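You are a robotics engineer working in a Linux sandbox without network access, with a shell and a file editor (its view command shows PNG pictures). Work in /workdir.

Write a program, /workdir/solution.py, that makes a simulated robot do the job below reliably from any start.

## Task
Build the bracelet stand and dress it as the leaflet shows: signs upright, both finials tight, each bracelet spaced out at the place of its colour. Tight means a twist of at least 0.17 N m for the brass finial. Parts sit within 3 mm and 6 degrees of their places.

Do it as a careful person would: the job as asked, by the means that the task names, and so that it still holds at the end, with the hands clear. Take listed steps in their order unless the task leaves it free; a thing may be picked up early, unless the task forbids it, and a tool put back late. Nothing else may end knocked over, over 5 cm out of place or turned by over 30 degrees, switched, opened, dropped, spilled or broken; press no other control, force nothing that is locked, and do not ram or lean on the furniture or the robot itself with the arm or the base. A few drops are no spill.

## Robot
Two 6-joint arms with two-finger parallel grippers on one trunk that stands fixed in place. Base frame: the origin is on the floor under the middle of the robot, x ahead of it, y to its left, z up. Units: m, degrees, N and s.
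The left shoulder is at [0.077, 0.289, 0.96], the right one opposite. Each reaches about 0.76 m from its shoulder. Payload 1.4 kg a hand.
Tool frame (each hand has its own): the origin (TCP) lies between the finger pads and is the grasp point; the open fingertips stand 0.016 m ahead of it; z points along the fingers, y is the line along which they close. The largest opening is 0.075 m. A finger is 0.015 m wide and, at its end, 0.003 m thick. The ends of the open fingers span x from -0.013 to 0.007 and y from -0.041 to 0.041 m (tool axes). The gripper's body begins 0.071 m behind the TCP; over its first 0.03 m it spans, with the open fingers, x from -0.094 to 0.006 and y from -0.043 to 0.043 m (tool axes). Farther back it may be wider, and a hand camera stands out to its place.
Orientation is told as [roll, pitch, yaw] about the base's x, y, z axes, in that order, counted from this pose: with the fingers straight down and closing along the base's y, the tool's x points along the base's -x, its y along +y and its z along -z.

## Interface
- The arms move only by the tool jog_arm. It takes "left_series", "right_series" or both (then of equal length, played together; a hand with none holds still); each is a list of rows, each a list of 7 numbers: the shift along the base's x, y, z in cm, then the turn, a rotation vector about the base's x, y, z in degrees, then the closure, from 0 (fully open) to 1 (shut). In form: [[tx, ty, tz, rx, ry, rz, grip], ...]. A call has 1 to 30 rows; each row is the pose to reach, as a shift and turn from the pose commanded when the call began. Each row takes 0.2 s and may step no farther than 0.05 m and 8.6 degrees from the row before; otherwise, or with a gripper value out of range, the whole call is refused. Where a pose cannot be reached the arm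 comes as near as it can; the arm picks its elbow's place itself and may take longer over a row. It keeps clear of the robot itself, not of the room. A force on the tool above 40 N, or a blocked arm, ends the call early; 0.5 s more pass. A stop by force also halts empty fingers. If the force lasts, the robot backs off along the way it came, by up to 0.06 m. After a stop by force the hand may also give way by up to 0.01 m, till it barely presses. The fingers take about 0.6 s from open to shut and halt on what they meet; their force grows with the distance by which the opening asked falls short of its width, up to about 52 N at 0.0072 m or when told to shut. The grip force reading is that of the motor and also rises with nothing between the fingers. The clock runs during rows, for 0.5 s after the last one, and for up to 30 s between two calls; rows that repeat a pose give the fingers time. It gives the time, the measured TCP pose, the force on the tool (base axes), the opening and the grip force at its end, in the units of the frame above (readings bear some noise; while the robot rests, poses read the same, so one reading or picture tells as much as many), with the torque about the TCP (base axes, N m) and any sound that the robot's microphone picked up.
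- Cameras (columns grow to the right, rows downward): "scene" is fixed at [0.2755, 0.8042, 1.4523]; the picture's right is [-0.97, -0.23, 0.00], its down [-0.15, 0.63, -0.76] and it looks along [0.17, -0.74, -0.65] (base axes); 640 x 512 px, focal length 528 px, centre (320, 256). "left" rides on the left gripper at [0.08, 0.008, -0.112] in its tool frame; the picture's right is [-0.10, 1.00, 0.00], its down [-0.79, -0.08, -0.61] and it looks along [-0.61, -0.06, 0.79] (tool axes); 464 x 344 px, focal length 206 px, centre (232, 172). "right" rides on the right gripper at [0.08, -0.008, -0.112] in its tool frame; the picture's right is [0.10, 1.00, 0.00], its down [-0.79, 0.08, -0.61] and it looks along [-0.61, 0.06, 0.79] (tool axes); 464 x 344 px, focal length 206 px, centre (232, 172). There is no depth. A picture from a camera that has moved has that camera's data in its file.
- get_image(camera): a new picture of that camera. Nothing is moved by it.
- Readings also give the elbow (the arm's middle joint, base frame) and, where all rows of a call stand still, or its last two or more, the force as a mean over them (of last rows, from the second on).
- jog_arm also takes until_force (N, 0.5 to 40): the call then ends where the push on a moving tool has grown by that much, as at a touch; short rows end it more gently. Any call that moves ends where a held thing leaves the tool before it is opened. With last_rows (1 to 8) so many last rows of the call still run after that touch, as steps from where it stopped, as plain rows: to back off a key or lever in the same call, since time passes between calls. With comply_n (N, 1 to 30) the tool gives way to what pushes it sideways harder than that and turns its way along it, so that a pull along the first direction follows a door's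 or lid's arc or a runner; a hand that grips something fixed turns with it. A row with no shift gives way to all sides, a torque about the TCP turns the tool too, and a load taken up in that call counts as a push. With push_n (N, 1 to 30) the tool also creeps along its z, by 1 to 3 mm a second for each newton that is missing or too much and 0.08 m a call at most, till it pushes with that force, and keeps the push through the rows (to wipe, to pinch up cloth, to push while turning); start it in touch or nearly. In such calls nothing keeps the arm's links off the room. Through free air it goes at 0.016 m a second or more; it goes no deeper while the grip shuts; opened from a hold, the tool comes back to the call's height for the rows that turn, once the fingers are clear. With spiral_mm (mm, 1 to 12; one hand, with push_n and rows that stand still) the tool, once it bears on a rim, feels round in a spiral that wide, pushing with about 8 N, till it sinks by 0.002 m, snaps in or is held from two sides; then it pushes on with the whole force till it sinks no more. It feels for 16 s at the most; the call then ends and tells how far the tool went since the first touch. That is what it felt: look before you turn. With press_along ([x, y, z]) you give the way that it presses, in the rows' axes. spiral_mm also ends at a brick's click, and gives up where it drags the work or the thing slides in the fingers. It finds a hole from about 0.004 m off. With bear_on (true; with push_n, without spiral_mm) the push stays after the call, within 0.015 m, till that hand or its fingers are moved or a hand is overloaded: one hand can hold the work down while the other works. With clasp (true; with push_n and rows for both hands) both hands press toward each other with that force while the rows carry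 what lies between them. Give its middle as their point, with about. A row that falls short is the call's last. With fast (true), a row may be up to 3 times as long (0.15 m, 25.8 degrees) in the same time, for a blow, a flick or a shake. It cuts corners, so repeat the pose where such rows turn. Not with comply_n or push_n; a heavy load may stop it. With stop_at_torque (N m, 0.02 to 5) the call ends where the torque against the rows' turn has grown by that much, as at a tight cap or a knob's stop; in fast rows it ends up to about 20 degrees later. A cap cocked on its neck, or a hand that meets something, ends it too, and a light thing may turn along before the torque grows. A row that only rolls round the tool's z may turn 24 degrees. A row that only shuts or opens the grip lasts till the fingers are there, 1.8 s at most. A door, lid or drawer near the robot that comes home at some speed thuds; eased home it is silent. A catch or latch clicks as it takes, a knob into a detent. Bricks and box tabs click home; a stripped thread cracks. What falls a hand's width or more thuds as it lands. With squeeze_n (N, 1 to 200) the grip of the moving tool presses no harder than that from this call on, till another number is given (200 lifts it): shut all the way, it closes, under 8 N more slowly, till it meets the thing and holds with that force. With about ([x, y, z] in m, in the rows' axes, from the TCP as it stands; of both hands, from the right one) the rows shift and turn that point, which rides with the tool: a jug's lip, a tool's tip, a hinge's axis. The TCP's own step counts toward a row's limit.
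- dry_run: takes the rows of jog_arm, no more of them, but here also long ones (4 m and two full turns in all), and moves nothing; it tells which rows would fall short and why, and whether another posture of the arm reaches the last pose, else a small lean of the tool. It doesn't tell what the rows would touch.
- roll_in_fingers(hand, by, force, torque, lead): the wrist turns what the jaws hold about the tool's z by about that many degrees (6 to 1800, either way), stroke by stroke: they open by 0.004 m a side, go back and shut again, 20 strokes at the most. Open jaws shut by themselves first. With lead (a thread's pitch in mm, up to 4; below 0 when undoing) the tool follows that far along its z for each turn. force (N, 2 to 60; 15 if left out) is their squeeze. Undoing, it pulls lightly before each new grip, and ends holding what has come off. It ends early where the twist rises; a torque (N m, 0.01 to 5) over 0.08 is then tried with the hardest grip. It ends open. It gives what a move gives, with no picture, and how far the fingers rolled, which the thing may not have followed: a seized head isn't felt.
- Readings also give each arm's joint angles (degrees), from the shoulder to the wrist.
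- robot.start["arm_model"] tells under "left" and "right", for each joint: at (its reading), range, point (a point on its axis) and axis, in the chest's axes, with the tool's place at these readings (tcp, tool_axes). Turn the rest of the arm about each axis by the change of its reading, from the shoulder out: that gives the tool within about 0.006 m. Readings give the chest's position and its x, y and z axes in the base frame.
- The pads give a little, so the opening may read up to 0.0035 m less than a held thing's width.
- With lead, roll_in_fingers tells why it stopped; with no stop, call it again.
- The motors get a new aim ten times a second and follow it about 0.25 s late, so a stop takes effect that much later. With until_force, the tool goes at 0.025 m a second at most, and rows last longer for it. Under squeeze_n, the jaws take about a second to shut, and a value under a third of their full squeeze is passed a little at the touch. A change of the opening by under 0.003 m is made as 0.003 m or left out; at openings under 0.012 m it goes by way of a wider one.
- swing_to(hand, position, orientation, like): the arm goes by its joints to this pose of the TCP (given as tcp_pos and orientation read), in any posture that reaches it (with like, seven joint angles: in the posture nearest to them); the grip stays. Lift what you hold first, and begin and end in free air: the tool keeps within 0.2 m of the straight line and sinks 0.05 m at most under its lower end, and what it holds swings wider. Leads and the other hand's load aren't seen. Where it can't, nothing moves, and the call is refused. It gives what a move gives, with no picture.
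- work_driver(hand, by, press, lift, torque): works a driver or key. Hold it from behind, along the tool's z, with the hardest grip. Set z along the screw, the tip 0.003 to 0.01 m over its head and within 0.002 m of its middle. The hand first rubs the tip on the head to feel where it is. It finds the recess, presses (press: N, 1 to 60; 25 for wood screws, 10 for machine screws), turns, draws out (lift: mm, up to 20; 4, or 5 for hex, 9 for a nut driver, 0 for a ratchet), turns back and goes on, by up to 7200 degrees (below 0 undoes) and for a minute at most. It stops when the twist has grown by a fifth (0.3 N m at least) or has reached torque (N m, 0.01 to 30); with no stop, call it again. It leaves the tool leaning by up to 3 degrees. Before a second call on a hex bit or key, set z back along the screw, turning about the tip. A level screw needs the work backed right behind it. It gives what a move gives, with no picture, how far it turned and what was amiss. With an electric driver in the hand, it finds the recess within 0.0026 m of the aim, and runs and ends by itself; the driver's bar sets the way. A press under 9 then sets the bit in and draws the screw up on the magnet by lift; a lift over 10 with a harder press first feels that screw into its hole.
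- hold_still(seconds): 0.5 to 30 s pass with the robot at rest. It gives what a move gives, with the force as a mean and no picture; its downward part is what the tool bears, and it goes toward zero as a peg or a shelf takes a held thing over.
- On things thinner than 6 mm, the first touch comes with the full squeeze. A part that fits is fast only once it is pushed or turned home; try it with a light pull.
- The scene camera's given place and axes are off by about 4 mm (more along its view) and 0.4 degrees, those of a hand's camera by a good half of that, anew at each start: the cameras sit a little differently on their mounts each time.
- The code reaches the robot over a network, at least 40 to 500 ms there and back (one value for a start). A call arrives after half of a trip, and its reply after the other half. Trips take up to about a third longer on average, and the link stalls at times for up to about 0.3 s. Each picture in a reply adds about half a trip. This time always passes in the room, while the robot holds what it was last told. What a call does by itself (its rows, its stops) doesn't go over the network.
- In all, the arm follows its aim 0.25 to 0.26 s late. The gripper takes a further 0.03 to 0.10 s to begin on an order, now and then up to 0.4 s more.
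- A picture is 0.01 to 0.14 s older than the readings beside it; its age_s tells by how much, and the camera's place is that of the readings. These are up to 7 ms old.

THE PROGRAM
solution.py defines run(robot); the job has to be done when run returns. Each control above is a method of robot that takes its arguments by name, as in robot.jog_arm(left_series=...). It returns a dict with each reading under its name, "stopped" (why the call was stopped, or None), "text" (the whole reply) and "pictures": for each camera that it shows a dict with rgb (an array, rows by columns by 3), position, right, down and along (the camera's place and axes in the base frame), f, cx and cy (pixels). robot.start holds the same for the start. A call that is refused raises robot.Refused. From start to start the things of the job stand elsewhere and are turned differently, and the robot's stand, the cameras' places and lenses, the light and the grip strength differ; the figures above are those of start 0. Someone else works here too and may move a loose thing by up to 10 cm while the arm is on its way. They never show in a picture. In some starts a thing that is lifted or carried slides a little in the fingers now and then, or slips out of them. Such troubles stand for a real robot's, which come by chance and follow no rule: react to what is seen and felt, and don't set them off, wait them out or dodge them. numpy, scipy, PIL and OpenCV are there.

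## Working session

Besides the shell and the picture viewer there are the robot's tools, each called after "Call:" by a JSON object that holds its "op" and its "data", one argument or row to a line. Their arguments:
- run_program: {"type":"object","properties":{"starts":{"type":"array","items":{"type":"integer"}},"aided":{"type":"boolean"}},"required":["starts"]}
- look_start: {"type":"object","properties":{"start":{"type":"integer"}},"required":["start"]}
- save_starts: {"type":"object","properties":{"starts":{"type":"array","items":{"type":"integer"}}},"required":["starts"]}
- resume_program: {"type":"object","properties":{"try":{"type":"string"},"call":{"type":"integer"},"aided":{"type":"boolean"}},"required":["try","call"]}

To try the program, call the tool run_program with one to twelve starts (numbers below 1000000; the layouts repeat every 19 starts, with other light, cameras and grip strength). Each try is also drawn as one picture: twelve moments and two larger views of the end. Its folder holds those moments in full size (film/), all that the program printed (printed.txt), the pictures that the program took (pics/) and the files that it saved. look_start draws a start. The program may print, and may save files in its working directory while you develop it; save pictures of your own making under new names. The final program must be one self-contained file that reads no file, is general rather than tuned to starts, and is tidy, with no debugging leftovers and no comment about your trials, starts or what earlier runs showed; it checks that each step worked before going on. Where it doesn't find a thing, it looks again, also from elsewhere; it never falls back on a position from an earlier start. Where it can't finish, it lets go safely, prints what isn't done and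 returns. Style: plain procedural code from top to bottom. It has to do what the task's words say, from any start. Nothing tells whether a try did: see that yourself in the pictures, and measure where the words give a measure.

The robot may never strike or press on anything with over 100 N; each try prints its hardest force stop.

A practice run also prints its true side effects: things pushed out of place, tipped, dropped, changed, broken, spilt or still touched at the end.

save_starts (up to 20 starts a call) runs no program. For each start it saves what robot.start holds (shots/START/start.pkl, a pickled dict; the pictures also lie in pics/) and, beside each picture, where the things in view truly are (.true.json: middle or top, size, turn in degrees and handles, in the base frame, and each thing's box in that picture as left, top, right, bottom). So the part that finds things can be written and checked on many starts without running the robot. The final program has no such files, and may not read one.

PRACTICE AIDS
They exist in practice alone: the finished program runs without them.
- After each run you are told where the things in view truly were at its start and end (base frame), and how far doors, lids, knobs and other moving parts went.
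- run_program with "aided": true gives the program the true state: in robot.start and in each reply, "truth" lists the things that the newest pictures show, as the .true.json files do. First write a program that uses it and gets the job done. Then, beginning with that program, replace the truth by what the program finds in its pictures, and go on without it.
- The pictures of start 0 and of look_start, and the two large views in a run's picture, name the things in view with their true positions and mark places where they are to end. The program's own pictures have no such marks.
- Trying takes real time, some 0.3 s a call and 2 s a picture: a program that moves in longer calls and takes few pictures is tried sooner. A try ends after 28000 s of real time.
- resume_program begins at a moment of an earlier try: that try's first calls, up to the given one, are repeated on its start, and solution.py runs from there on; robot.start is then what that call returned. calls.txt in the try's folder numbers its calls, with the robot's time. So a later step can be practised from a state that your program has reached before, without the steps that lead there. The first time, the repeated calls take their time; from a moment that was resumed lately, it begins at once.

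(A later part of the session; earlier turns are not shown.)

```bash
cd /workdir/dev; cat src/pb_fit.py src/pc_screw.py src/pd_job.py
```

```text
# ---------------------------------------------------------------- fitting parts together

# How a kind goes in: the corner that leads (mm), and along x and y: the tilt toward it, how far aside of its mate it comes down (mm)
# and the force (N) with which it then slides up to it. The last two are negative where the held part has the hole.
ENTRIES = {"sign": ((2, 27, -27), (14, 8), (1.2, 2.5, 0), (1.1, 1.4, 0)), "post": ((10, 10, 0), (8, 8), (3.5, 3.5, 0), (1, 1, 0)),
           "collar": ((11, 11, -4.5), (9, 9), (-2, -2, 0), (-1.2, -1.2, 0)), "bar": ((7.5, 7.5, -23), (8, 8), (-2.5, -2.5, 0), (-1.4, -1.4, 0)),
           "finial": ((2, 2, -11), (11, 11), (-1.8, -1.8, 0), (-1, -1, 0))}
WAYS = np.array([[1, 1, 0], [1, -1, 0], [-1, 1, 0], [-1, -1, 0]])
# A post leans in its socket by this share of its height before it resists.
POST_PLAY = 0.045
# The entry in stages: rows; shares of the way aside and of the mate's play; height (mm); shares of both tilts; shares of both
# sideways forces; and the downward force (N).
ENTRY_STAGES = [(0, 1, 0, 4, 1, 1, 0, 0, 0), (4, 1, 0, -3, 1, 1, 0, 0, 0), (2, 1, 0, -3, 1, 1, 0, 0, 2.5),
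                (4, -0.3, -1, -3, 1, 1, 1.2, 1.2, 2.5), (2, -0.3, -1, -4, 1, 1, 1.2, 1.2, 2.5),
                (5, -0.3, -1, -4, 0, 1, 1, 1.8, 2), (1, -0.3, -1, -4, 0, 1, 1, 1.8, 2),
                (6, -0.3, -1, -5, 0, 0, 0.7, 1.3, 2.5), (3, 0, -0.3, -6, 0, 0, 0.2, 0.3, 3.5)]


def stages(*keys):
    """Values, one a row, that go evenly from each key (rows, values...) to the next."""
    keys = np.array(keys, float)
    return np.stack([np.interp(np.arange(1, keys[:, 0].sum() + 1), np.cumsum(keys[:, 0]), column) for column in keys[:, 1:].T], -1)


def entry_poses(entry, mouth, way):
    """Poses of a part about the mouth of its place, row by row, the forces on its leading corner, and that corner."""
    corner, (along, across), aside, force, play = entry
    rows, corner = stages(*ENTRY_STAGES), (way + UP) * corner / 1000
    places = rows[:, 2:3] * UP + (rows[:, 1:2] * play - rows[:, :1] * aside) * way
    tilts = pose(rot(rows[:, [4, 3, 3]] * [-way[1] * across, way[0] * along, 0]))
    forces = (rows[:, [5, 6, 6]] * force * way) @ mouth[:3, :3].T - rows[:, 7:] * UP
    return mouth @ pose(p=corner + places / 1000) @ tilts @ pose(p=-corner), forces, corner


def best_ways(hand, entry, mouth, post):
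    """The corners toward which the held part can be tilted, first the one with the most room."""
    costs = []
    for way in WAYS:
        poses = entry_poses(entry, mouth, way)[0][::3]
        q = joints_for(hand, poses @ inv(ARMS[hand]["hold"]))
        room = min(arm_room(hand, q, ARMS[hand]["width"], [post]).min(), thing_room(THINGS[ARMS[hand]["held"]]["kind"], poses, [post or "base"]).min())
        costs.append(strain(q).max() + 100 * max(0.015 - room, 0) if room > 0 else np.inf)
    dbg("ways", np.array(costs))
    return [WAYS[k] for k in np.argsort(costs) if np.isfinite(costs[k])]


def catch(robot, hand, entry, mouth, way):
    """Dip one corner into its mate, slide up to it and straighten, first one way and then the other.
    Gives how deep (m) the part then is."""
    poses, forces, corner = entry_poses(entry, mouth, way)
    carry(robot, hand, poses[0], 0.008)
    dbg("catch", way[:2], (put(inv(mouth) @ held_pose(hand), [corner])[0] - corner) * 1000)
    for part in np.split(np.arange(len(poses)), [6, 12, 18]):
        press(robot, hand, poses[part], np.c_[forces, 0 * forces][part], corner)
        reached = put(inv(mouth) @ held_pose(hand), [corner])[0] - corner
        dbg("   ..", reached * 1000, turn_of(inv(mouth) @ held_pose(hand)))
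        if (reached * way * np.sign(entry[3])).max() > 0.007 + entry[4] / 1000:
            return 0.0
    return -reached[2]


def entry_for(step):
    """A kind's entry, widened by how far (mm) its post leans at that height."""
    corner, tilts, aside, force = ENTRIES[step["family"]]
    play = POST_PLAY * (SHAFT[step["post"]] + TENON * (step["family"] != "collar")) if step["post"] else 0
    return corner, tilts, np.array(aside) - play / 2 * (step["family"] != "finial"), force, play


def anchor(robot, hand, mate):
    """The pose that takes a part of the stand from where it is noted to where this hand's camera sees it.
    The base stands in for a part that is hidden."""
    view, thing, base = glance(robot, hand, mate, "base"), THINGS[mate], THINGS["base"]["pose"]
    if ARMS[hand]["held"]:
        see_hold(hand, view["picture"])
    seen, share, count, _ = refine("base", base, [view], [3, 3, 2, 0.5, 0.5, 1], 5)
    offset = seen @ inv(base) if share > 0.6 else np.eye(4)
    dbg("base", off(offset @ thing["pose"], thing["pose"]), share, count)
    if mate != "base":
        seen, merit = track(thing["kind"], offset @ thing["pose"], [view], [2, 2, 1, 1, 1, 1.5])
        dbg("mate", off(seen @ shift(z=SHAFT.get(mate, 0) / 1000), thing["pose"] @ shift(z=SHAFT.get(mate, 0) / 1000)), merit)
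        offset = seen @ inv(thing["pose"]) if merit > 0.4 else offset
    return offset


def enter_mouth(robot, hand, goal, step):
    """Lead the held part into or over its mate, by another corner at each try. Gives how deep (m) it then is."""
    entry, mouth = entry_for(step), goal @ shift(z=step["depth"])
    if not (ways := best_ways(hand, entry, mouth, step["post"])):
        raise RuntimeError("no room to tilt it")
    if step["post"]:
        carry(robot, hand, mouth @ shift(z=0.004), 0.008)
    return catch(robot, hand, entry, mouth, ways[step["attempt"] % len(ways)])


def insert(robot, hand, P, step, mate):
    """Set a sign or post into the base, or a collar or bar over its post. Tells whether it went home."""
    goal = anchor(robot, hand, mate) @ P
    return enter_mouth(robot, hand, goal, step) > 0.006 and sink(robot, hand, goal, 5) < 0.003


def withdraw(robot, hand, hover, out):
    """Take the held part straight off its place, and back to where it set out."""
    relax(robot, hand)
    way, now = unit(out), held_pose(hand)
    if abs(way[2]) < 0.5:
        carry(robot, hand, now := moved(now, (hover - now)[2, 3] * UP), 0.006)
    carry(robot, hand, moved(now, ((hover - now)[:3, 3] @ way) * way), 0.006)
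    carry(robot, hand, hover)


def hang(robot, hand, P, step, mate):
    """Lower a bracelet onto its bar, and again with a corrected aim till it is at its place."""
    along, bias = THINGS["base"]["pose"][:3, :3] @ unit(step["out"]), 0.0
    for left in range(6)[::-1]:
        goal = anchor(robot, hand, mate) @ P
        carry(robot, hand, moved(goal, -bias * along - SAG - 0.001 * UP), 0.004)
        miss = (held_pose(hand) - goal)[:3, 3] @ along
        dbg("hung", off(held_pose(hand), goal), bias * 1000)
        if abs(miss) < 0.0008 or not left:
            break
        bias += 0.7 * miss
        carry(robot, hand, moved(goal, 0.012 * along), 0.005)


def thread(robot, hand, P, step, mate):
    """Pass a bracelet over the end of its bar and along to its place. Tells whether it went on."""
    out, goal = THINGS["base"]["pose"][:3, :3] @ step["out"], anchor(robot, hand, mate) @ P
    carry(robot, hand, moved(goal, out - 0.008 * unit(out)), 0.008)
    dbg("mouth", off(held_pose(hand), moved(goal, out)))
    carry(robot, hand, moved(goal, 0.012 * unit(out)), 0.008)
    if (held_pose(hand) - goal)[:3, 3] @ unit(out) > 0.018:
        return False
    hang(robot, hand, P, step, mate)
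    return True


# ---------------------------------------------------------------- screwing a finial on

TURNING_GRASP = pinches(spin(), 0, -8, (35,), 24)[0]
THREAD_LENGTH, THREAD_PITCH = 0.0053, 0.0008
# The twist asked for, and the most that the joints' friction adds to its reading (N m).
TIGHT, TWIST_FRICTION = 0.17, 0.1


def is_fast(robot, hand, mate):
    """Try with a light pull whether the held finial is on its thread: then it hardly rises, or its bar rises with it."""
    relax(robot, hand)
    start, bar = held_pose(hand), anchor(robot, hand, mate) @ THINGS[mate]["pose"]
    carry(robot, hand, moved(start, 0.011 * UP), 0.004)
    views, lift = [glance(robot, hand, mate)], held_pose(hand) @ inv(start)
    stayed, rose = [closeness("bar", refine("bar", T, views, [1, 1, 0.5, 1, 1, 1], 3)[0], views) for T in (bar, lift @ bar)]
    dbg("pull", off(held_pose(hand), start), stayed, rose)
    if fast := (held_pose(hand) - start)[2, 3] < 0.004 or rose > stayed:
        sink(robot, hand, start, 4)
    return fast


def set_on_stud(robot, hand, P, step, mate):
    """Set a finial on its stud. Tells whether the thread took it; one that drops right down belongs on the other post."""
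    goal, finial = anchor(robot, hand, mate) @ P, THINGS[ARMS[hand]["held"]]
    finial["turns"] = 0.0
    height = sink(robot, hand, goal, 3) if enter_mouth(robot, hand, goal, step) > 0.002 else step["depth"]
    if abs(height - THREAD_LENGTH) < 0.002 or is_fast(robot, hand, mate):
        return True
    if height < THREAD_LENGTH:
        finial["misfit"] = step["post"]
    return False


def about_stud(goal, height, yaws):
    """Poses of a finial that stands so high above its place, at these turns."""
    return moved(goal @ pose(rot(np.asarray(yaws, float)[:, None] * UP)), height * UP)


def stroke_of(hand, goal, name, mate):
    """The longest run of turns, clockwise from above, through which the hand can follow a finial."""
    yaws = np.arange(180, -181, -5)
    q = joints_for(hand, about_stud(goal, 0.0, yaws) @ TURNING_GRASP[0])
    fine = np.maximum(strain(q), strain(joints_for(hand, about_stud(goal, 0.045, yaws) @ TURNING_GRASP[0]))) < 1.1
    fine[fine] = arm_room(hand, q[fine], 0.04, [name], [mate]) > 0.006
    run = max(np.split(np.arange(len(yaws)), np.nonzero(~fine)[0]), key=len)
    return yaws[run[fine[run]]]


def turn_on_stud(robot, hand, goal, turns, yaw, force=0.0):
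    """Turn the hand about the stud to that yaw, bearing down with that force on a finial that has had so many turns."""
    now, height = yaw_of(inv(goal) @ held_pose(hand)), max(THREAD_LENGTH - THREAD_PITCH * turns, 0) + 0.0005
    yaws = np.linspace(now, yaw, int(abs(yaw - now) / 6.5) + 3)[1:]
    press(robot, hand, about_stud(goal, height, yaws), np.tile(force * DOWNWARD, (len(yaws), 1)), (0, 0, -0.011))


def tighten(robot, step, mate):
    """Screw a finial down, stroke by stroke, till it has twice resisted with more than the twist that is asked for."""
    finial, P = THINGS[step["by"]], THINGS["base"]["pose"] @ step["place"]
    hand, yaws = max([(hand, stroke_of(hand, P, step["by"], mate)) for hand in SIDE], key=lambda stroke: len(stroke[1]))
    if len(yaws) < 8:
        raise RuntimeError("no room to turn it")
    arm, stops, resisted = ARMS[hand], np.linspace(yaws[0], yaws[-1], len(yaws) // 12 + 2), 0
    dbg("tighten", hand, stops)
    make_way(robot, hand)
    grip(robot, hand, 0.04)
    travel(robot, hand, joints_for(hand, about_stud(P, 0.045, stops)[0] @ TURNING_GRASP[0]))
    goal, arm["hold"] = anchor(robot, hand, mate) @ P, inv(TURNING_GRASP[0])
    carry(robot, hand, about_stud(goal, THREAD_LENGTH, stops)[0], 0.006)
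    while resisted < 2:
        turn_on_stud(robot, hand, goal, finial["turns"], stops[0])
        grip(robot, hand, 0.0, 45)
        if abs(arm["width"] - 0.024) > 0.004:
            raise RuntimeError("it isn't between the fingers")
        if finial["turns"] > 13:
            if not is_fast(robot, hand, mate):
                finial.update(state="held", misfit=step["post"])
                arm["held"], arm["grasp"], step["by"] = step["by"], TURNING_GRASP, None
                glide(robot, hand, moved(tool_of(hand), LIFT / 2))
            finial["turns"] = 6.0
            raise RuntimeError("it doesn't get tight")
        for start, stop in zip(stops, stops[1:]) if finial["turns"] > 4.5 else [stops[[0, -1]]]:
            if resisted < 2:
                finial["turns"] += (start - stop) / 360
                turn_on_stud(robot, hand, goal, finial["turns"], stop, 1)
                resisted += finial["turns"] > 5.5 and arm["twist"] > TIGHT + TWIST_FRICTION
                dbg("   turn", finial["turns"], off(held_pose(hand), about_stud(goal, 0, [stop])[0]), arm["twist"])
        relax(robot, hand)
        grip(robot, hand, 0.04)
    glide(robot, hand, moved(tool_of(hand), LIFT))


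# ---------------------------------------------------------------- the job

def built():
    return ["base"] + [name for name, thing in THINGS.items() if thing["state"] == "placed"]


def spare_for(step):
    return 0.007 if step["family"] == "sign" else 0.016


def mate_of(step):
    P = THINGS["base"]["pose"] @ step["place"]
    return min((name for name in built() if THINGS[name]["kind"] == step["mate"]), key=lambda name: gap(THINGS[name]["pose"], P)[0])


def stations_on_stand(name, step, grasps):
    base = THINGS["base"]["pose"]
    return stations(name, base @ step["place"], grasps, base[:3, :3] @ step["out"], spare_for(step), built())


def suits(name, step):
    thing = THINGS[name]
    return step["part"] in (name, thing["kind"]) and thing["state"] != "placed" and thing.get("misfit", "") != step["post"]


def fetch(robot, step):
    """Pick up a part for this step with a grasp that also serves at its place, or make such a grasp possible."""
    names = [name for name in THINGS if suits(name, step)]
    wanted = {name: stations_on_stand(name, step, grasps_of(name, True)) for name in names}
    if not any(wanted.values()):
        raise RuntimeError("no hand can put it in its place")
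    picks = {name: stations(name, THINGS[name]["pose"], usable(wanted[name])) for name in names}
    name = min(names, key=lambda name: cheapest(picks[name], wanted[name])[1])
    if key := cheapest(picks[name], wanted[name])[0]:
        take(robot, name, key, picks[name][key])
    else:
        park(robot, name, wanted[name], [plan_of(THINGS["base"]["pose"])])


def deliver(robot, hand, step):
    """Take the held part to its place and fit it, or put it down if it is held amiss."""
    arm, name, base = ARMS[hand], ARMS[hand]["held"], THINGS["base"]["pose"]
    found = stations_on_stand(name, step, {(hand, 0): arm["grasp"]})
    if found and suits(name, step):
        (_, P, back, _), out = found[hand, 0], base[:3, :3] @ step["out"]
        travel(robot, hand, joints_for(hand, moved(P, out) @ inv(arm["hold"])))
        dbg("MARK", "hover " + step["part"], hand, P, back)
        fit = {"bracelet": thread, "finial": set_on_stud}.get(step["family"], insert)
        for step["attempt"] in range(4):
            try:
                fitted = fit(robot, hand, P, step, mate_of(step))
            except RuntimeError as trouble:
                if has_lost(hand):
                    raise
                print(f"{step['part']}: {trouble}")
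                fitted = fit is set_on_stud and is_fast(robot, hand, mate_of(step))
            if fitted:
                step["by"] = name
                return let_go(robot, hand, moved(P, -SAG * (fit is thread)), back, spare_for(step), "placed")
            withdraw(robot, hand, moved(P, out), out)
            if not suits(name, step):
                return
    park(robot, name, stations_on_stand(name, step, grasps_of(name, True)), [plan_of(base)])


def rehang(robot, step):
    """Take a bracelet that hangs beside its place, and hang it anew."""
    name, place = step["by"], THINGS["base"]["pose"] @ step["place"]
    if not (found := stations(name, THINGS[name]["pose"], grasps_of(name, True), SAG, 0.01, built())):
        raise RuntimeError("no hand can shift it")
    key = min(found, key=lambda key: found[key][0])
    if take(robot, name, key, found[key], SAG):
        P = min(place @ HANDLING["bracelet"][2], key=lambda P: gap(P, held_pose(key[0]))[1])
        hang(robot, key[0], P, step, mate_of(step))
        let_go(robot, key[0], moved(P, -SAG), found[key][2], 0.01, "placed")


def is_in_place(robot, step):
    """Look whether a part is where it belongs."""
    name, mate, hangs = step["by"], mate_of(step), step["family"] == "bracelet"
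    thing, hand = THINGS[name], min(SIDE, key=lambda hand: gap(tool_of(hand), THINGS[name]["pose"])[0])
    offset, place = anchor(robot, hand, mate), moved(THINGS["base"]["pose"] @ step["place"], -SAG * hangs)
    spread = [4, 1.5, 0.2, 1, 1, 2] if hangs else [2] * 6
    seen, merit = track(thing["kind"], offset @ place, [glance(robot, hand, name)], spread, offset @ place)
    miss = inv(offset @ place) @ seen
    dbg("CHECK", name, miss[:3, 3] * 1000, turn_of(miss), merit)
    dbg("TRUE", step)
    if hangs and abs(miss[0, 3]) > 0.0015:
        thing["pose"] = place @ miss
        rehang(robot, step)
        return False
    return True


def next_step(todo):
    """The first step that is open; of two finials, the one that is in the hand goes first."""
    held = holding() and ARMS[holding()]["held"]
    return next((step for step in todo if step["family"] == todo[0]["family"] and held and suits(held, step) and not step["by"]), todo[0])


def advance(robot, step):
    """Do the next thing that a step needs. Tells whether the step is then done."""
    if not step["by"] and not holding():
        fetch(robot, step)
    if not step["by"] and holding():
        deliver(robot, holding(), step)
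    if step["by"] and step["family"] == "finial":
        tighten(robot, step, mate_of(step))
    return bool(step["by"]) and is_in_place(robot, step)


def assemble(robot, todo):
    """Work through the steps, with further tries after any mishap; those that are done leave the list."""
    while todo and (step := next_step(todo))["tries"] < 10:
        step["tries"] += 1
        dbg("MARK", "step " + step["part"], todo)
        try:
            recover(robot)
            if advance(robot, step):
                todo[:] = [other for other in todo if other is not step]
        except (RuntimeError, robot.Refused) as trouble:
            print(f"{step['part']}: {trouble}")


def stand_clear(robot):
    """Put down what is still held, and take both arms away from the stand."""
    recover(robot, False)
    if hand := holding():
        put_aside(robot, ARMS[hand]["held"], [plan_of(THINGS["base"]["pose"])])
    for hand in SIDE:
        make_way(robot, hand)


def run(robot):
    todo = leaflet_steps()
    for arm in ARMS.values():
        arm.update(grip=0.0, held=None)
    note(robot.start)
    try:
        for hand in SIDE:
            swing(robot, hand, posture(hand, *SURVEY[0]))
        look_round(robot)
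        face_base(robot)
        clear_round(robot)
        assemble(robot, todo)
    except (RuntimeError, robot.Refused) as trouble:
        print(trouble)
    try:
        stand_clear(robot)
    except (RuntimeError, robot.Refused) as trouble:
        print(trouble)
    print("Not done: " + ", ".join(step["part"] for step in todo) if todo else "The stand is built and dressed.")
```

```bash
cd /workdir/dev; cat lib.py sh1.py mk.py ed.py; sed -n 255,268p src/p3_vision.py
```

```text
import sys,time; sys.path.insert(0,'/workdir/dev')
from util import *
for _f in sorted(glob.glob('/workdir/dev/src/p*.py')): exec(compile(open(_f).read(),_f,'exec'))
bare=view_of
def overlay(view,items,k=2,mask=False):
    pic=view['picture']; im=cv2.resize(np.clip(pic['smooth'],0,255).astype(np.uint8),None,fx=k,fy=k,interpolation=cv2.INTER_CUBIC)
    if mask: im[cv2.resize(pic['free'].astype(np.uint8),None,fx=k,fy=k,interpolation=cv2.INTER_NEAREST)==0,0]+=60
    for kind,T in items:
        f=trace(view,kind,T,2)
        if f:
            for u in project(pic,put(inv(view['eye'])@T,f['points'])): cv2.circle(im,tuple(np.int32((u+.5)*k)),max(1,k//3),(0,255,0),-1)
    return im[::-1,::-1]
def true_things(s):
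    out=[]
    for t in truth(s):
        n=t['name']; c=np.array(t['centre']); y=t['yaw']
        if 'base' in n: out.append(('base',pose(rot([0,0,y+90]),[c[0],c[1],.768])))
        elif 'post' in n: out.append((n.split()[0]+' post',pose(rot([0,0,y+90]),[c[0],c[1],.746])))
        elif 'collar' in n: out.append(('collar',pose(rot([0,0,y]),c)))
        elif 'velvet' in n: out.append(('bar',pose(rot([0,0,y]),c)))
        elif 'bracelet' in n: out.append(('bracelet',pose(rot([0,0,y])@rot([0,t['tilt'],0]),c)))
    S=sorted([t['centre'] for t in truth(s) if 'sign' in t['name']])
    if len(S)==3: out+=[(k+' sign',pose(p=c)) for k,c in zip(('red','cream','black'),S)]
    return out
def oldcam(h,p,q,way,tau,mount):
    T=forward(h,q+p[:6]+p[17:23]*way+p[23:29]*tau+p[29:35]*np.tanh(tau/.1)); sh=pose(p=shoulder(h))
    return sh@pose(rot([p[9],p[10],0]),p[6:9]/1000)@inv(sh)@T@pose(rot(p[11:14]),p[14:17]/1000)@mount
def true_views(s):
    CAL=pickle.load(open('/tmp/cal.pkl','rb')); OUT=pickle.load(open('/tmp/sight.pkl','rb')); L,M=survey_log(s); V=[]
    for h in SIDE:
        o=OUT[s,h]; W=[]
        for x in o['S']:
            p=L[x['i']]; pic=develop(p,h,o['mount'],p['w'],p['way']); W.append(bare(pic,oldcam(h,CAL[s,h],x['q'],x['way'],x['tau'],o['mount'])))
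        t=np.vstack([table_pixels(v['picture'],v['eye']) for v in W]); t=t[t[:,2]>np.percentile(t[:,2],45)]; cast=np.median(t,0)
        for v in W: balance(v['picture'],v['eye'],cast)
        V+=W
    return V
def more_things(s):
    T=true_things(s); d=dict(T)
    T.append(('holder',pose(p=np.r_[(d['short post'][:2,3]+d['tall post'][:2,3])/2,.753]))); T.append(('rack',pose(p=np.r_[d["cream sign"][:2,3],.752])))
    return T
def crop(v,items,at,size=.09,k=6):
    X=put(inv(v['eye']),[at])[0]; u=project(v['picture'],X); r=int(size*206/X[2]); 
    if not in_sight(v['picture'],X,u)[0]: return None
    im=overlay(v,items,k)[::-1,::-1]; return cv2.resize(cv2.getRectSubPix(np.ascontiguousarray(im),(2*r*k,2*r*k),tuple((u+.5)*k)),(460,460),interpolation=cv2.INTER_AREA)[::-1,::-1]
def load_survey(s):
    L,M=survey_log(s); P=[]
    for h in SIDE:
        fit_mount(h,[develop(p,h,CAMERA_MOUNT[h],p['w'],p['way']) for p in L if p['cam']==h and p['w']>.07])
        P+=[develop(p,h,ARMS[h]['mount'],p['w'],p['way']) for p in L if p['cam']==h]
    return P
def cal_views(s):
    """views by the program's own calibration, and the pose that takes truth into that frame"""
    P=load_survey(s)
    if not os.path.exists(f'/tmp/c{s}.pkl'):
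        B=calibrate(P); pickle.dump((B,{h:dict(ARMS[h]) for h in SIDE}),open(f'/tmp/c{s}.pkl','wb'))
    B,A=pickle.load(open(f'/tmp/c{s}.pkl','rb'))
    for h in SIDE: ARMS[h].update(A[h]); fit_cast(h,[p for p in P if p['hand']==h])
    return [view_of(p,eye_of(p),[('trunk',np.eye(4))]) for p in P],B,B@inv(dict(true_things(s))['base'])
def dbg(*a): pass
def run_log(n,s=None):
    d=glob.glob(f'/workdir/runs/{n:03d}_start{"*" if s is None else s}')[0]; L=pickle.load(open(d+'/log.pkl','rb'))
    F=sorted(glob.glob(d+'/pics/*.png'),key=lambda f:int(f.split('/')[-1].split('_')[0]))
    for p,f in zip(L['shots'][::-1],F[::-1]): p['file']=f
    return L
def shot_view(p,cov=()):
    if 'rgb' not in p: p['rgb']=cv2.imread(p['file'])[...,::-1].copy()
    h=p['cam']; ARMS[h].update(p['arm']); pic=develop(p,h,ARMS[h]['mount'],p['w'],p['way'])
    if 'cast' in ARMS[h]: balance(pic,eye_of(pic),ARMS[h]['cast'])
    return view_of(pic,eye_of(pic),cov)
def zoom(v,items,at,size=.05,px=300,gain=1):
    X=put(inv(v['eye']),[at])[0]; u=project(v['picture'],X); r=size*v['picture']['f']/X[2]; k=px/(2*r)
    M=np.array([[k,0,px/2-k*u[0]],[0,k,px/2-k*u[1]]]); im=np.clip(255*(cv2.warpAffine(v['picture']['smooth'],M,(px,px),flags=cv2.INTER_CUBIC).clip(0)*gain/255)**.8,0,255).astype(np.uint8)
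    for kind,T in items:
        f=trace(v,kind,T,2)
        if f:
            for w in project(v['picture'],put(inv(v['eye'])@T,f['points'])): cv2.circle(im,tuple(np.int32(np.round(M@[w[0],w[1],1]))),1,(0,255,0),-1)
    return im[::-1,::-1]
def load_run(n,s,count=None):
    L=run_log(n,s); P=[]
    for h in SIDE: ARMS[h].update([p for p in L['shots'] if p['cam']==h][-1]['arm'])
    for p in L['shots'][:count]:
        h=p['cam']; P.append(develop(p,h,ARMS[h]['mount'],p['w'],p['way'])); balance(P[-1],eye_of(P[-1]),ARMS[h]['cast'])
    return L,P
def report(s,things=None,least=0):
    things=things or THINGS; W=things['base']['pose']@inv(dict(true_things(s))['base']); o=''
    for n,t in things.items():
        c=[gap(t['pose'],W@T)[0]*1000 for k,T in more_things(s) if k==t['kind']]
        if n not in('trunk','base','unknown') and (not c or min(c)>least): o+='%s(%d,%d,%d)%s '%(n.replace('bracelet','b'),*t['pose'][:3,3]*1000,'e%.0f'%min(c) if c else '')
    print(s,o)
import copy
def world(s):
    st=copy.deepcopy(pickle.load(open('/workdir/dev/worlds.pkl','rb'))[s][2]); THINGS.clear(); THINGS.update(st['things']); TABLE[:]=st['table']
    for h in SIDE: ARMS[h].clear(); ARMS[h].update(st['arms'][h])
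COL={'teal':(0,150,150),'blue':(0,0,255),'purple':(150,0,200),'red':(255,0,0),'orange':(255,140,0),'yellow':(220,200,0),'green':(0,180,0),'white':(150,150,150)}
def draw(k=330,label=''):
    im=np.full((int(.8*k),int(1.4*k),3),255,np.uint8); f=lambda p:(int((.7-p[1])*k),int((.9-p[0])*k))
    cv2.rectangle(im,f(TABLE[0]),f(TABLE[1]),(200,200,200))
    for n,t in THINGS.items():
        for p in put(t['pose'],SHAPES[t['kind']]['edges'][:,:3]): cv2.circle(im,f(p),0,COL.get(n.split()[0],(0,0,0)),-1)
    cv2.putText(im,label,(3,14),0,.5,(0,0,0)); return im
from lib import *
L=run_log(*map(int,sys.argv[1].split(':'))); ims=[]
idx=eval(sys.argv[2]) if len(sys.argv)>2 else range(len(L['shots']))
size=float(sys.argv[3]) if len(sys.argv)>3 else .06
for i in idx:
    p=L['shots'][i]; v=shot_view(p); h=p['cam']; T=v['eye']@inv(camera_on(h))
    items=[(t['kind'],T@p['hold'] if t['state']=='held' else t['pose']) for n,t in p['things'].items() if n not in('trunk','leaflet') and (t['state']=='held' or gap(t['pose'],T)[0]<.2)]
    im=np.ascontiguousarray(zoom(v,items if len(sys.argv)<5 else [],put(T,[[0,0,.02]])[0],size,330)); cv2.putText(im,str(i),(3,14),0,.5,(255,0,0)); ims.append(im)
save(grid(ims,4),'/tmp/o.png')
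"""mk.py RUN[:START] [mark index]: list marks, or copy one to /tmp/mark.pkl and tell the call to resume at"""
import sys,glob,pickle
r=sys.argv[1].split(':'); d=glob.glob('/workdir/runs/%03d_start%s'%(int(r[0]),r[1] if len(r)>1 else '*'))[0]; L=pickle.load(open(d+'/log.pkl','rb'))
last=int(open(d+'/calls.txt').read().strip().split('\n')[-1].split()[0].rstrip('.:')); first=last-len(L['calls'])
if len(sys.argv)<3: print([(i,m[0],first+m[1]) for i,m in enumerate(L['marks'])])
else: m=L['marks'][int(sys.argv[2])]; pickle.dump(m,open('/tmp/mark.pkl','wb')); print(d.split('/')[-1],m[0],'call',first+m[1])
def sub(f,a,b,n=1):
    f='/workdir/dev/src/'+f if '/' not in f else f
    s=open(f).read(); assert s.count(a)==n,(f,a,s.count(a)); open(f,'w').write(s.replace(a,b))
    return spaced(period / 2, np.clip(0.35 / SHAPES[kind]["radius"], 5, 15))


def hunches(kind, rest, grid, count):
    """The poses on the grid, lying in one way, whose colours fit best."""
    resting, skin = RESTS[kind][rest][0], SHAPES[kind]["skin"]
    best, best_yaw = np.full(grid["size"], -1.0), np.zeros(grid["size"])
    for yaw in yaws_for(kind, rest):
        T = spin(z=yaw) @ resting
        shown = skin[skin[:, 3:6] @ T[:3, :3].T @ [-0.5, 0, 0.85] > 0.2][:48]
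        score = np.zeros(grid["size"], np.float32)
        for (x, y, z), material in zip(put(T, shown[:, :3]) / CELL, shown[:, 6].astype(int)):
            score += np.roll(layer(grid, round(z / 2))[material], (-round(x), -round(y)), (0, 1)) / len(shown)
        best_yaw[score > best], best = yaw, np.maximum(best, score)
```

```bash
cd /workdir/runs; for s in 3 6 ; do echo "=== $s"; cut -c1-170 054_start$s/printed.txt | head -90; done
```

```text
=== 3
@ 0 face call 145 shot 62 cpu 55
  slide [0.6 0.1 89.9] [0.404 0.060 0.000] {'bar 1': 8, 'bar 2': 45, 'tray 2': 5, 'purple bracelet': 101}
  park bar 1 left 4 upright [0.447 0.300]
  take bar 1 left [0.427 0.276 0.763] tool z [0.175 -0.001 -0.985]
  seen [0.6 0.3 0.1 0.0 0.0 0.2] 0.599
  seen [-0.2 0.2 0.2 0.0 0.0 -0.1] 0.6293
  at [-1.7 -1.1 -0.3 -0.0 -0.2 -0.1]
  width 0.0456 0.046
  hold [0.7 0.1 0.3 -0.0 0.5 -0.0] 0.6928 0.5265 0.0456
  down [-3.4 -1.6 -0.2 -0.1 0.7 -0.4]
  park bar 2 right 4 upright [0.447 -0.425]
  take bar 2 right [0.493 -0.131 0.763] tool z [0.005 0.173 -0.985]
  seen [-0.1 0.8 0.1 -0.0 -0.0 0.1] 0.6454
  seen [-0.3 0.1 0.1 -0.0 0.0 -0.0] 0.6296
  at [0.1 -0.6 2.5 0.4 -0.1 -0.1]
  width 0.0456 0.046
  hold [-0.9 -0.1 0.2 0.1 0.1 -0.2] 0.6573 0.4993 0.0456
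  down [-1.1 1.4 1.1 0.2 0.2 0.2]
  park purple bracelet right 11 lying [0.397 -0.325]
  take purple bracelet right [0.357 0.060 0.750] tool z [-0.000 -0.000 -1.000]
  seen [-0.5 0.3 -0.0 0.0 -0.1 0.0] 0.5327
  seen [-0.4 -0.0 -0.1 0.0 -0.1 0.2] 0.614
  at [-0.2 -1.4 1.0 0.0 0.1 -0.2]
  width 0.0654 0.065
  hold [-1.5 -0.1 1.1 0.0 -0.6 0.0] 0.6481 0.4226 0.0654
  down [-1.3 0.8 -0.0 -0.2 -0.0 -0.1]
  base [-0.338 0.478 0.016] 0.8
  at [1.7 0.3 2.1 -0.2 -0.6 0.0] left 0.0275 72 72
  width 0.0274 0.0275
  lag [-47.8 0.3 -2.3 1.4 8.0 -4.2]
  lag [-37.9 4.2 -1.4 1.3 7.6 -1.6]
  lag [-12.5 -1.4 1.0 0.2 2.7 0.7]
  lag [-5.0 -2.6 0.7 -0.3 1.5 1.7]
  lag [-4.7 -2.4 1.1 -0.0 1.3 1.8]
  lag [-20.7 -15.5 5.1 -1.2 3.9 0.4]
  lag [-22.1 -15.9 4.7 -1.9 3.9 0.1]
  base [4.0 1.4 0.2] 0.68
@ 1 face call 209 shot 73 cpu 67
  slide [0.386 0.046 0.296] [0.404 0.050 0.000] {}
  base [0.465 0.467 0.061] 0.77
  at [-1.4 1.2 -1.5 -0.1 0.3 0.0] left 0.0635 5 5
  width 0.0635 0.0635
  lag [11.3 4.3 1.7 -0.3 -1.2 1.4]
  base [-2.2 -0.1 -0.0] 0.8
@ 2 face call 220 shot 75 cpu 67
  slide [0.4 0.1 1.3] [0.404 0.050 0.000] {'tray 2': 1}
@ 3 step black sign call 220 shot 75 cpu 69
black sign: no spot to put the black sign
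@ 4 step black sign call 220 shot 75 cpu 70
black sign: no spot to put the black sign
@ 5 step black sign call 220 shot 75 cpu 71
black sign: no spot to put the black sign
@ 6 step black sign call 220 shot 75 cpu 72
black sign: no spot to put the black sign
@ 7 step black sign call 220 shot 75 cpu 72
black sign: no spot to put the black sign
@ 8 step black sign call 220 shot 75 cpu 73
black sign: no spot to put the black sign
@ 9 step black sign call 220 shot 75 cpu 74
black sign: no spot to put the black sign
@ 10 step black sign call 220 shot 75 cpu 75
black sign: no spot to put the black sign
@ 11 step black sign call 220 shot 75 cpu 76
black sign: no spot to put the black sign
@ 12 step black sign call 220 shot 75 cpu 77
black sign: no spot to put the black sign
Not done: black sign, red sign, cream sign, tall post, short post, collar, collar, bar, bar, finial, finial, yellow bracelet, teal bracelet, purple bracelet, orange brace
END calls 222 cpu 78
=== 6
@ 0 face call 144 shot 62 cpu 58
  slide [0.6 0.1 -92.6] [0.364 0.050 0.000] {'bar 2': 24, 'rack': 1, 'tray 1': 2, 'tray 2': 39, 'purple bracelet': 113}
  park bar 2 right 3 upright [0.432 -0.300]
  take bar 2 right [0.459 -0.195 0.763] tool z [-0.000 -0.000 -1.000]
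  seen [0.4 -0.0 -0.1 -0.0 -0.0 0.2] 0.5952
  seen [-0.2 0.1 -0.1 -0.0 -0.0 -0.1] 0.6523
  at [-0.2 -0.0 0.2 0.1 -0.1 -0.2]
  width 0.0456 0.046
  hold [-0.7 -0.1 0.2 0.1 0.6 -0.1] 0.6761 0.5451 0.0456
  down [-2.3 0.2 -0.4 0.0 0.2 0.2]
  park purple bracelet right 11 lying [0.382 -0.450]
  take purple bracelet right [0.341 0.043 0.750] tool z [0.000 -0.000 -1.000]
  seen [-0.9 -0.3 -0.0 0.0 -0.0 0.1] 0.5037
  seen [-0.1 -0.4 -0.1 0.0 -0.0 -0.3] 0.5683
  at [-0.1 0.1 0.9 0.1 -0.1 0.0]
  width 0.0663 0.065
  hold [-1.5 -0.1 0.1 -0.0 -0.3 0.0] 0.5906 0.378 0.0663
  down [-0.8 0.8 -1.0 0.3 0.4 0.1]
  base [-0.218 -0.055 -0.002] 0.77
  at [1.0 1.1 1.7 0.0 -0.3 0.1] left 0.0635 52 83
  width 0.0632 0.0635
  lag [-30.9 -12.8 1.1 -0.7 4.8 -3.8]
  lag [-11.5 -3.5 0.3 -0.7 1.8 -2.5]
  lag [-4.9 -4.0 -0.1 -0.6 0.6 -1.6]
  lag [-1.7 -2.5 -0.5 -0.0 0.2 -1.5]
  lag [-0.5 -2.5 -0.6 0.1 0.3 -3.1]
  base [-0.1 -2.7 -1.6] 0.82
@ 1 face call 192 shot 70 cpu 68
  slide [0.5 0.0 -12.0] [0.364 0.050 0.000] {'tray 1': 13, 'tray 2': 15}
  base [0.2 -1.6 -0.1] 0.75
  at [0.4 1.3 0.6 -0.1 -0.1 0.2] left 0.0635 29 29
  width 0.0636 0.0635
  lag [-20.1 2.8 -4.2 1.8 3.1 -0.4]
  lag [-22.1 5.5 -4.3 2.0 3.4 -0.3]
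  lag [-23.4 9.5 -4.4 2.5 3.8 0.3]
  base [3.3 -0.5 0.4] 0.7
@ 2 face call 206 shot 72 cpu 68
  slide [0.344 0.059 0.732] [0.364 0.060 0.000] {}
  base [0.714 -0.464 0.038] 0.6
  at [-0.1 -0.4 0.5 -0.1 -0.3 0.0] left 0.0275 6 6
  width 0.0273 0.0275
  lag [37.5 0.9 -8.9 -1.1 -7.2 0.6]
  base [-3.9 -0.6 -0.8] 0.56
@ 3 face call 217 shot 74 cpu 68
  slide [0.398 0.060 -0.093] [0.364 0.060 0.000] {}
  base [0.341 0.788 0.125] 0.72
  at [-1.2 0.4 -0.4 0.1 0.2 -0.1] left 0.0635 8 8
  width 0.0636 0.0635
  lag [-14.7 4.0 -2.9 1.6 2.2 -0.1]
  base [3.2 -1.7 0.3] 0.72
@ 4 face call 228 shot 76 cpu 69
  slide [0.352 0.062 0.263] [0.364 0.060 0.000] {'tray 2': 0}
  park teal bracelet left 3 upright [0.357 0.550]
  take teal bracelet left [0.351 0.196 0.778] tool z [-0.000 -0.001 -1.000]
  seen [1.0 -0.8 -0.0 0.0 0.0 0.8] 0.5147
  seen [0.4 -0.1 -0.2 -0.0 0.0 0.3] 0.5162
  at [-2.2 0.1 -0.9 0.1 0.3 -0.0]
  width 0.0647 0.065
  hold [-0.6 -0.0 0.5 0.0 0.2 -0.4] 0.5745 0.5423 0.0647
  down [-1.4 -1.2 -0.7 -0.1 0.1 -0.2]
@ 5 step black sign call 243 shot 79 cpu 75
black sign: no spot to put the black sign
@ 6 step black sign call 243 shot 79 cpu 76
black sign: no spot to put the black sign
@ 7 step black sign call 243 shot 79 cpu 77
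black sign: no spot to put the black sign
@ 8 step black sign call 243 shot 79 cpu 78
black sign: no spot to put the black sign
@ 9 step black sign call 243 shot 79 cpu 79
black sign: no spot to put the black sign
@ 10 step black sign call 243 shot 79 cpu 80
black sign: no spot to put the black sign
@ 11 step black sign call 243 shot 79 cpu 81
black sign: no spot to put the black sign
@ 12 step black sign call 243 shot 79 cpu 82
black sign: no spot to put the black sign
@ 13 step black sign call 243 shot 79 cpu 83
black sign: no spot to put the black sign
@ 14 step black sign call 243 shot 79 cpu 84
black sign: no spot to put the black sign
Not done: black sign, red sign, cream sign, tall post, short post, collar, collar, bar, bar, finial, finial, yellow bracelet, teal bracelet, purple bracelet, orange brace
END calls 244 cpu 85
```

```bash
cd /workdir/runs; for s in 12 17; do echo "=== $s"; cut -c1-150 054_start$s/printed.txt | head -75; done
```

```text
=== 12
@ 0 face call 145 shot 62 cpu 53
  slide [0.4 0.1 -88.3] [0.404 0.000 0.000] {'bar 2': 53, 'purple bracelet': 68}
  park bar 2 right 3 upright [0.472 -0.375]
  take bar 2 right [0.483 -0.177 0.763] tool z [0.000 -0.001 -1.000]
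  seen [0.7 -0.5 0.0 -0.0 -0.0 0.1] 0.6513
  seen [-0.4 -0.2 0.1 -0.0 0.0 -0.0] 0.6971
  at [-3.1 -1.1 -0.9 -0.3 0.5 -0.1]
  width 0.0457 0.046
  hold [-0.9 -0.0 0.5 0.0 0.3 -0.2] 0.5085 0.3943 0.0457
  down [-3.1 1.5 0.4 0.3 0.7 -0.0]
  park purple bracelet right 11 lying [0.347 -0.425]
  take purple bracelet right [0.326 -0.048 0.750] tool z [0.001 0.000 -1.000]
  seen [-0.0 -0.3 -0.0 0.0 -0.0 -0.0] 0.5938
  seen [-0.5 -0.0 -0.2 0.0 -0.0 -0.1] 0.6674
  at [-1.9 -1.4 -1.3 -0.3 0.3 0.0]
  width 0.0655 0.065
  hold [-1.8 -0.1 0.2 -0.0 -0.3 0.1] 0.6859 0.3346 0.0655
  down [-1.6 1.0 0.1 0.3 0.5 0.2]
  base [-0.628 0.108 0.025] 0.83
  at [1.3 0.7 3.0 0.3 -0.5 0.0] right 0.0275 64 64
  width 0.0272 0.0275
  lag [-24.8 -32.8 -9.9 -5.6 5.7 0.1]
  lag [-23.9 -26.5 -9.3 -5.3 4.7 0.4]
  lag [-11.5 -4.5 -1.2 -1.1 2.5 -1.1]
  lag [-5.0 2.7 0.6 0.1 1.3 -1.3]
  lag [-3.0 1.3 -0.3 0.1 0.6 -0.5]
  lag [-0.5 -29.2 -1.0 -4.5 1.0 1.1]
  base [-0.4 8.7 -2.4] 0.79
@ 1 face call 192 shot 70 cpu 63
  slide [0.4 -0.0 -1.4] [0.404 0.000 0.000] {}
  base [0.470 0.611 -0.285] 0.73
  at [-0.4 -0.6 -0.8 0.1 -0.1 -0.0] right 0.0635 6 6
  width 0.0635 0.0635
  lag [-3.6 45.8 1.0 8.0 0.2 4.4]
  base [-0.6 -4.0 -0.6] 0.71
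@ 2 face call 203 shot 72 cpu 63
  slide [0.4 0.0 3.8] [0.404 0.000 0.000] {}
  base [-0.188 0.500 0.139] 0.71
  at [-0.8 0.8 -1.3 0.1 0.1 0.1] left 0.0635 10 10
  width 0.0635 0.0635
  lag [0.5 -37.4 0.7 -7.3 -0.1 -4.2]
  base [-0.2 2.7 0.6] 0.67
@ 3 face call 217 shot 74 cpu 64
  slide [0.4 -0.0 -3.6] [0.404 0.000 0.000] {}
  base [0.2 1.1 0.0] 0.77
  at [-0.6 -0.7 0.2 -0.1 0.1 0.0] right 0.0635 9 9
  width 0.0635 0.0635
  lag [-2.8 45.0 0.6 8.3 0.4 4.7]
  base [-0.6 -3.3 -0.4] 0.71
@ 4 face call 231 shot 76 cpu 64
  slide [0.4 0.0 4.3] [0.404 0.000 0.000] {}
  base [0.407 -0.474 0.067] 0.72
  at [-0.7 1.1 -0.9 0.2 0.2 0.1] left 0.0635 10 10
  width 0.0635 0.0635
  lag [-0.2 -43.1 0.6 -7.9 0.1 -4.5]
  base [-0.2 3.8 0.5] 0.72
@ 5 face call 245 shot 78 cpu 64
  slide [0.4 -0.0 -4.0] [0.404 0.000 0.000] {}
  base [0.615 -0.120 -0.145] 0.76
  at [-1.4 -1.8 6.6 -0.5 -0.0 -0.1] right 0.0635 10 10
  width 0 0.0635
base: its wall isn't between the fingers
@ 6 face call 254 shot 79 cpu 65
  slide [0.4 -0.0 -4.1] [0.404 0.000 0.000] {}
  base [1.0 -0.3 0.1] 0.77
  at [-0.9 -0.4 -0.7 -0.2 0.1 0.1] right 0.0635 10 10
  width 0.0635 0.0635
  lag [-4.0 46.5 0.4 8.3 0.6 5.2]
  base [-0.9 -2.9 -0.3] 0.71
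@ 7 face call 265 shot 81 cpu 65
  slide [0.4 0.0 5.0] [0.404 0.000 0.000] {}
  base [-0.432 0.359 0.083] 0.71
  at [-1.6 1.4 6.4 0.2 0.3 0.1] left 0.0635 11 11
  width 0 0.0635
base: its wall isn't between the fingers
=== 17
@ 0 face call 143 shot 61 cpu 53
  slide [0.5 0.1 -76.5] [0.404 0.000 0.000] {}
  base [0.171 -0.107 0.061] 0.82
  at [0.2 -0.6 0.2 0.1 -0.2 -0.1] right 0.0275 51 51
  width 0.0273 0.0275
base: the right arm was stopped: stopped in row 17 (right hand): the arm was blocked; the commanded pose is now the measured one
@ 1 face call 153 shot 62 cpu 54
  candidate base 0.8453 upright [0.419 0.019 0.768]
     closer 0.8367 [0.419 0.018 0.768]
  slide [0.4 0.0 -75.0] [0.404 0.000 0.000] {}
  base [-0.564 -0.044 -0.114] 0.72
  at [1.1 -1.5 0.9 0.1 -0.0 -0.1] right 0.0635 42 42
  width 0.0632 0.0635
  lag [-5.6 2.3 -0.9 0.4 0.7 -1.3]
  lag [-2.6 0.6 -1.2 0.4 0.7 -1.2]
  lag [-5.4 -0.1 -1.1 0.2 0.7 -1.2]
  lag [-7.6 -40.1 -3.0 -6.7 2.1 -4.4]
  base [3.5 4.7 0.4] 0.74
@ 2 face call 186 shot 69 cpu 57
  slide [0.4 -0.0 -4.2] [0.404 0.000 0.000] {}
  base [0.196 0.325 -0.089] 0.76
  at [-1.6 -2.1 -0.6 -0.4 0.5 -0.2] right 0.0635 9 9
  width 0.0635 0.0635
  lag [-0.1 47.4 1.4 8.6 -0.2 4.9]
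  base [-0.8 -3.0 -0.4] 0.79
@ 3 face call 197 shot 71 cpu 58
  slide [0.4 0.0 4.5] [0.404 0.000 0.000] {}
  base [0.728 -0.608 0.085] 0.69
  at [0.0 1.6 -1.7 -0.1 0.2 -0.0] left 0.0635 11 11
  width 0.0635 0.0635
  lag [-0.4 -41.1 0.9 -7.9 0.1 -4.7]
  base [-1.1 1.5 0.3] 0.73
@ 4 face call 211 shot 73 cpu 58
  slide [0.4 -0.0 -4.4] [0.404 0.000 0.000] {}
  base [2.3 2.7 0.3] 0.79
  at [-0.6 -1.9 -0.5 -0.2 0.1 0.0] right 0.0635 10 10
  width 0.0635 0.0635
  lag [-1.4 45.7 1.3 8.6 -0.0 4.4]
  base [0.2 -4.1 -0.4] 0.77
@ 5 face call 225 shot 75 cpu 58
  slide [0.4 0.0 4.0] [0.404 0.000 0.000] {}
  base [-0.208 -0.507 0.111] 0.7
  at [0.7 0.7 -1.1 -0.0 0.1 0.1] left 0.0635 10 10
  width 0.0635 0.0635
  lag [1.0 -42.2 0.8 -7.9 0.0 -4.9]
  base [-0.3 2.8 0.4] 0.71
@ 6 face call 239 shot 77 cpu 59
  slide [0.4 -0.0 -4.5] [0.404 0.000 0.000] {}
  base [1.4 1.9 0.2] 0.77
  at [0.2 -1.8 -0.5 -0.3 0.2 -0.3] right 0.0635 10 10
  width 0.0635 0.0635
  lag [-1.9 48.0 1.1 8.4 0.1 4.7]
  base [1.7 -4.1 -1.0] 0.74
@ 7 face call 253 shot 79 cpu 59
  slide [0.4 0.0 3.7] [0.404 0.000 0.000] {}
  base [-0.947 -0.723 0.196] 0.68
  at [0.8 1.4 -1.3 -0.0 0.2 0.1] left 0.0635 10 10
  width 0.0635 0.0635
  lag [0.5 -42.7 0.8 -7.8 0.0 -5.3]
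  base [-0.5 1.8 0.4] 0.73
@ 8 face call 267 shot 81 cpu 59
  slide [0.4 -0.0 -4.8] [0.404 0.000 0.000] {}
  base [1.7 2.3 0.1] 0.77
  at [-1.2 -4.4 6.0 -0.7 -0.3 -0.3] right 0.0635 10 10
  width 0 0.0635
base: its wall isn't between the fingers
@ 9 face call 276 shot 82 cpu 60
  slide [0.4 -0.0 -4.8] [0.404 0.000 0.000] {}
  base [-0.347 -0.279 0.177] 0.77
  at [-2.1 -4.1 6.7 -0.4 0.1 -0.1] right 0.0635 9 9
  width 0 0.0635
base: its wall isn't between the fingers
@ 10 face call 282 shot 83 cpu 60
  slide [0.4 -0.0 -4.6] [0.404 0.000 0.000] {}
  base [0.456 -0.720 -0.197] 0.78
```

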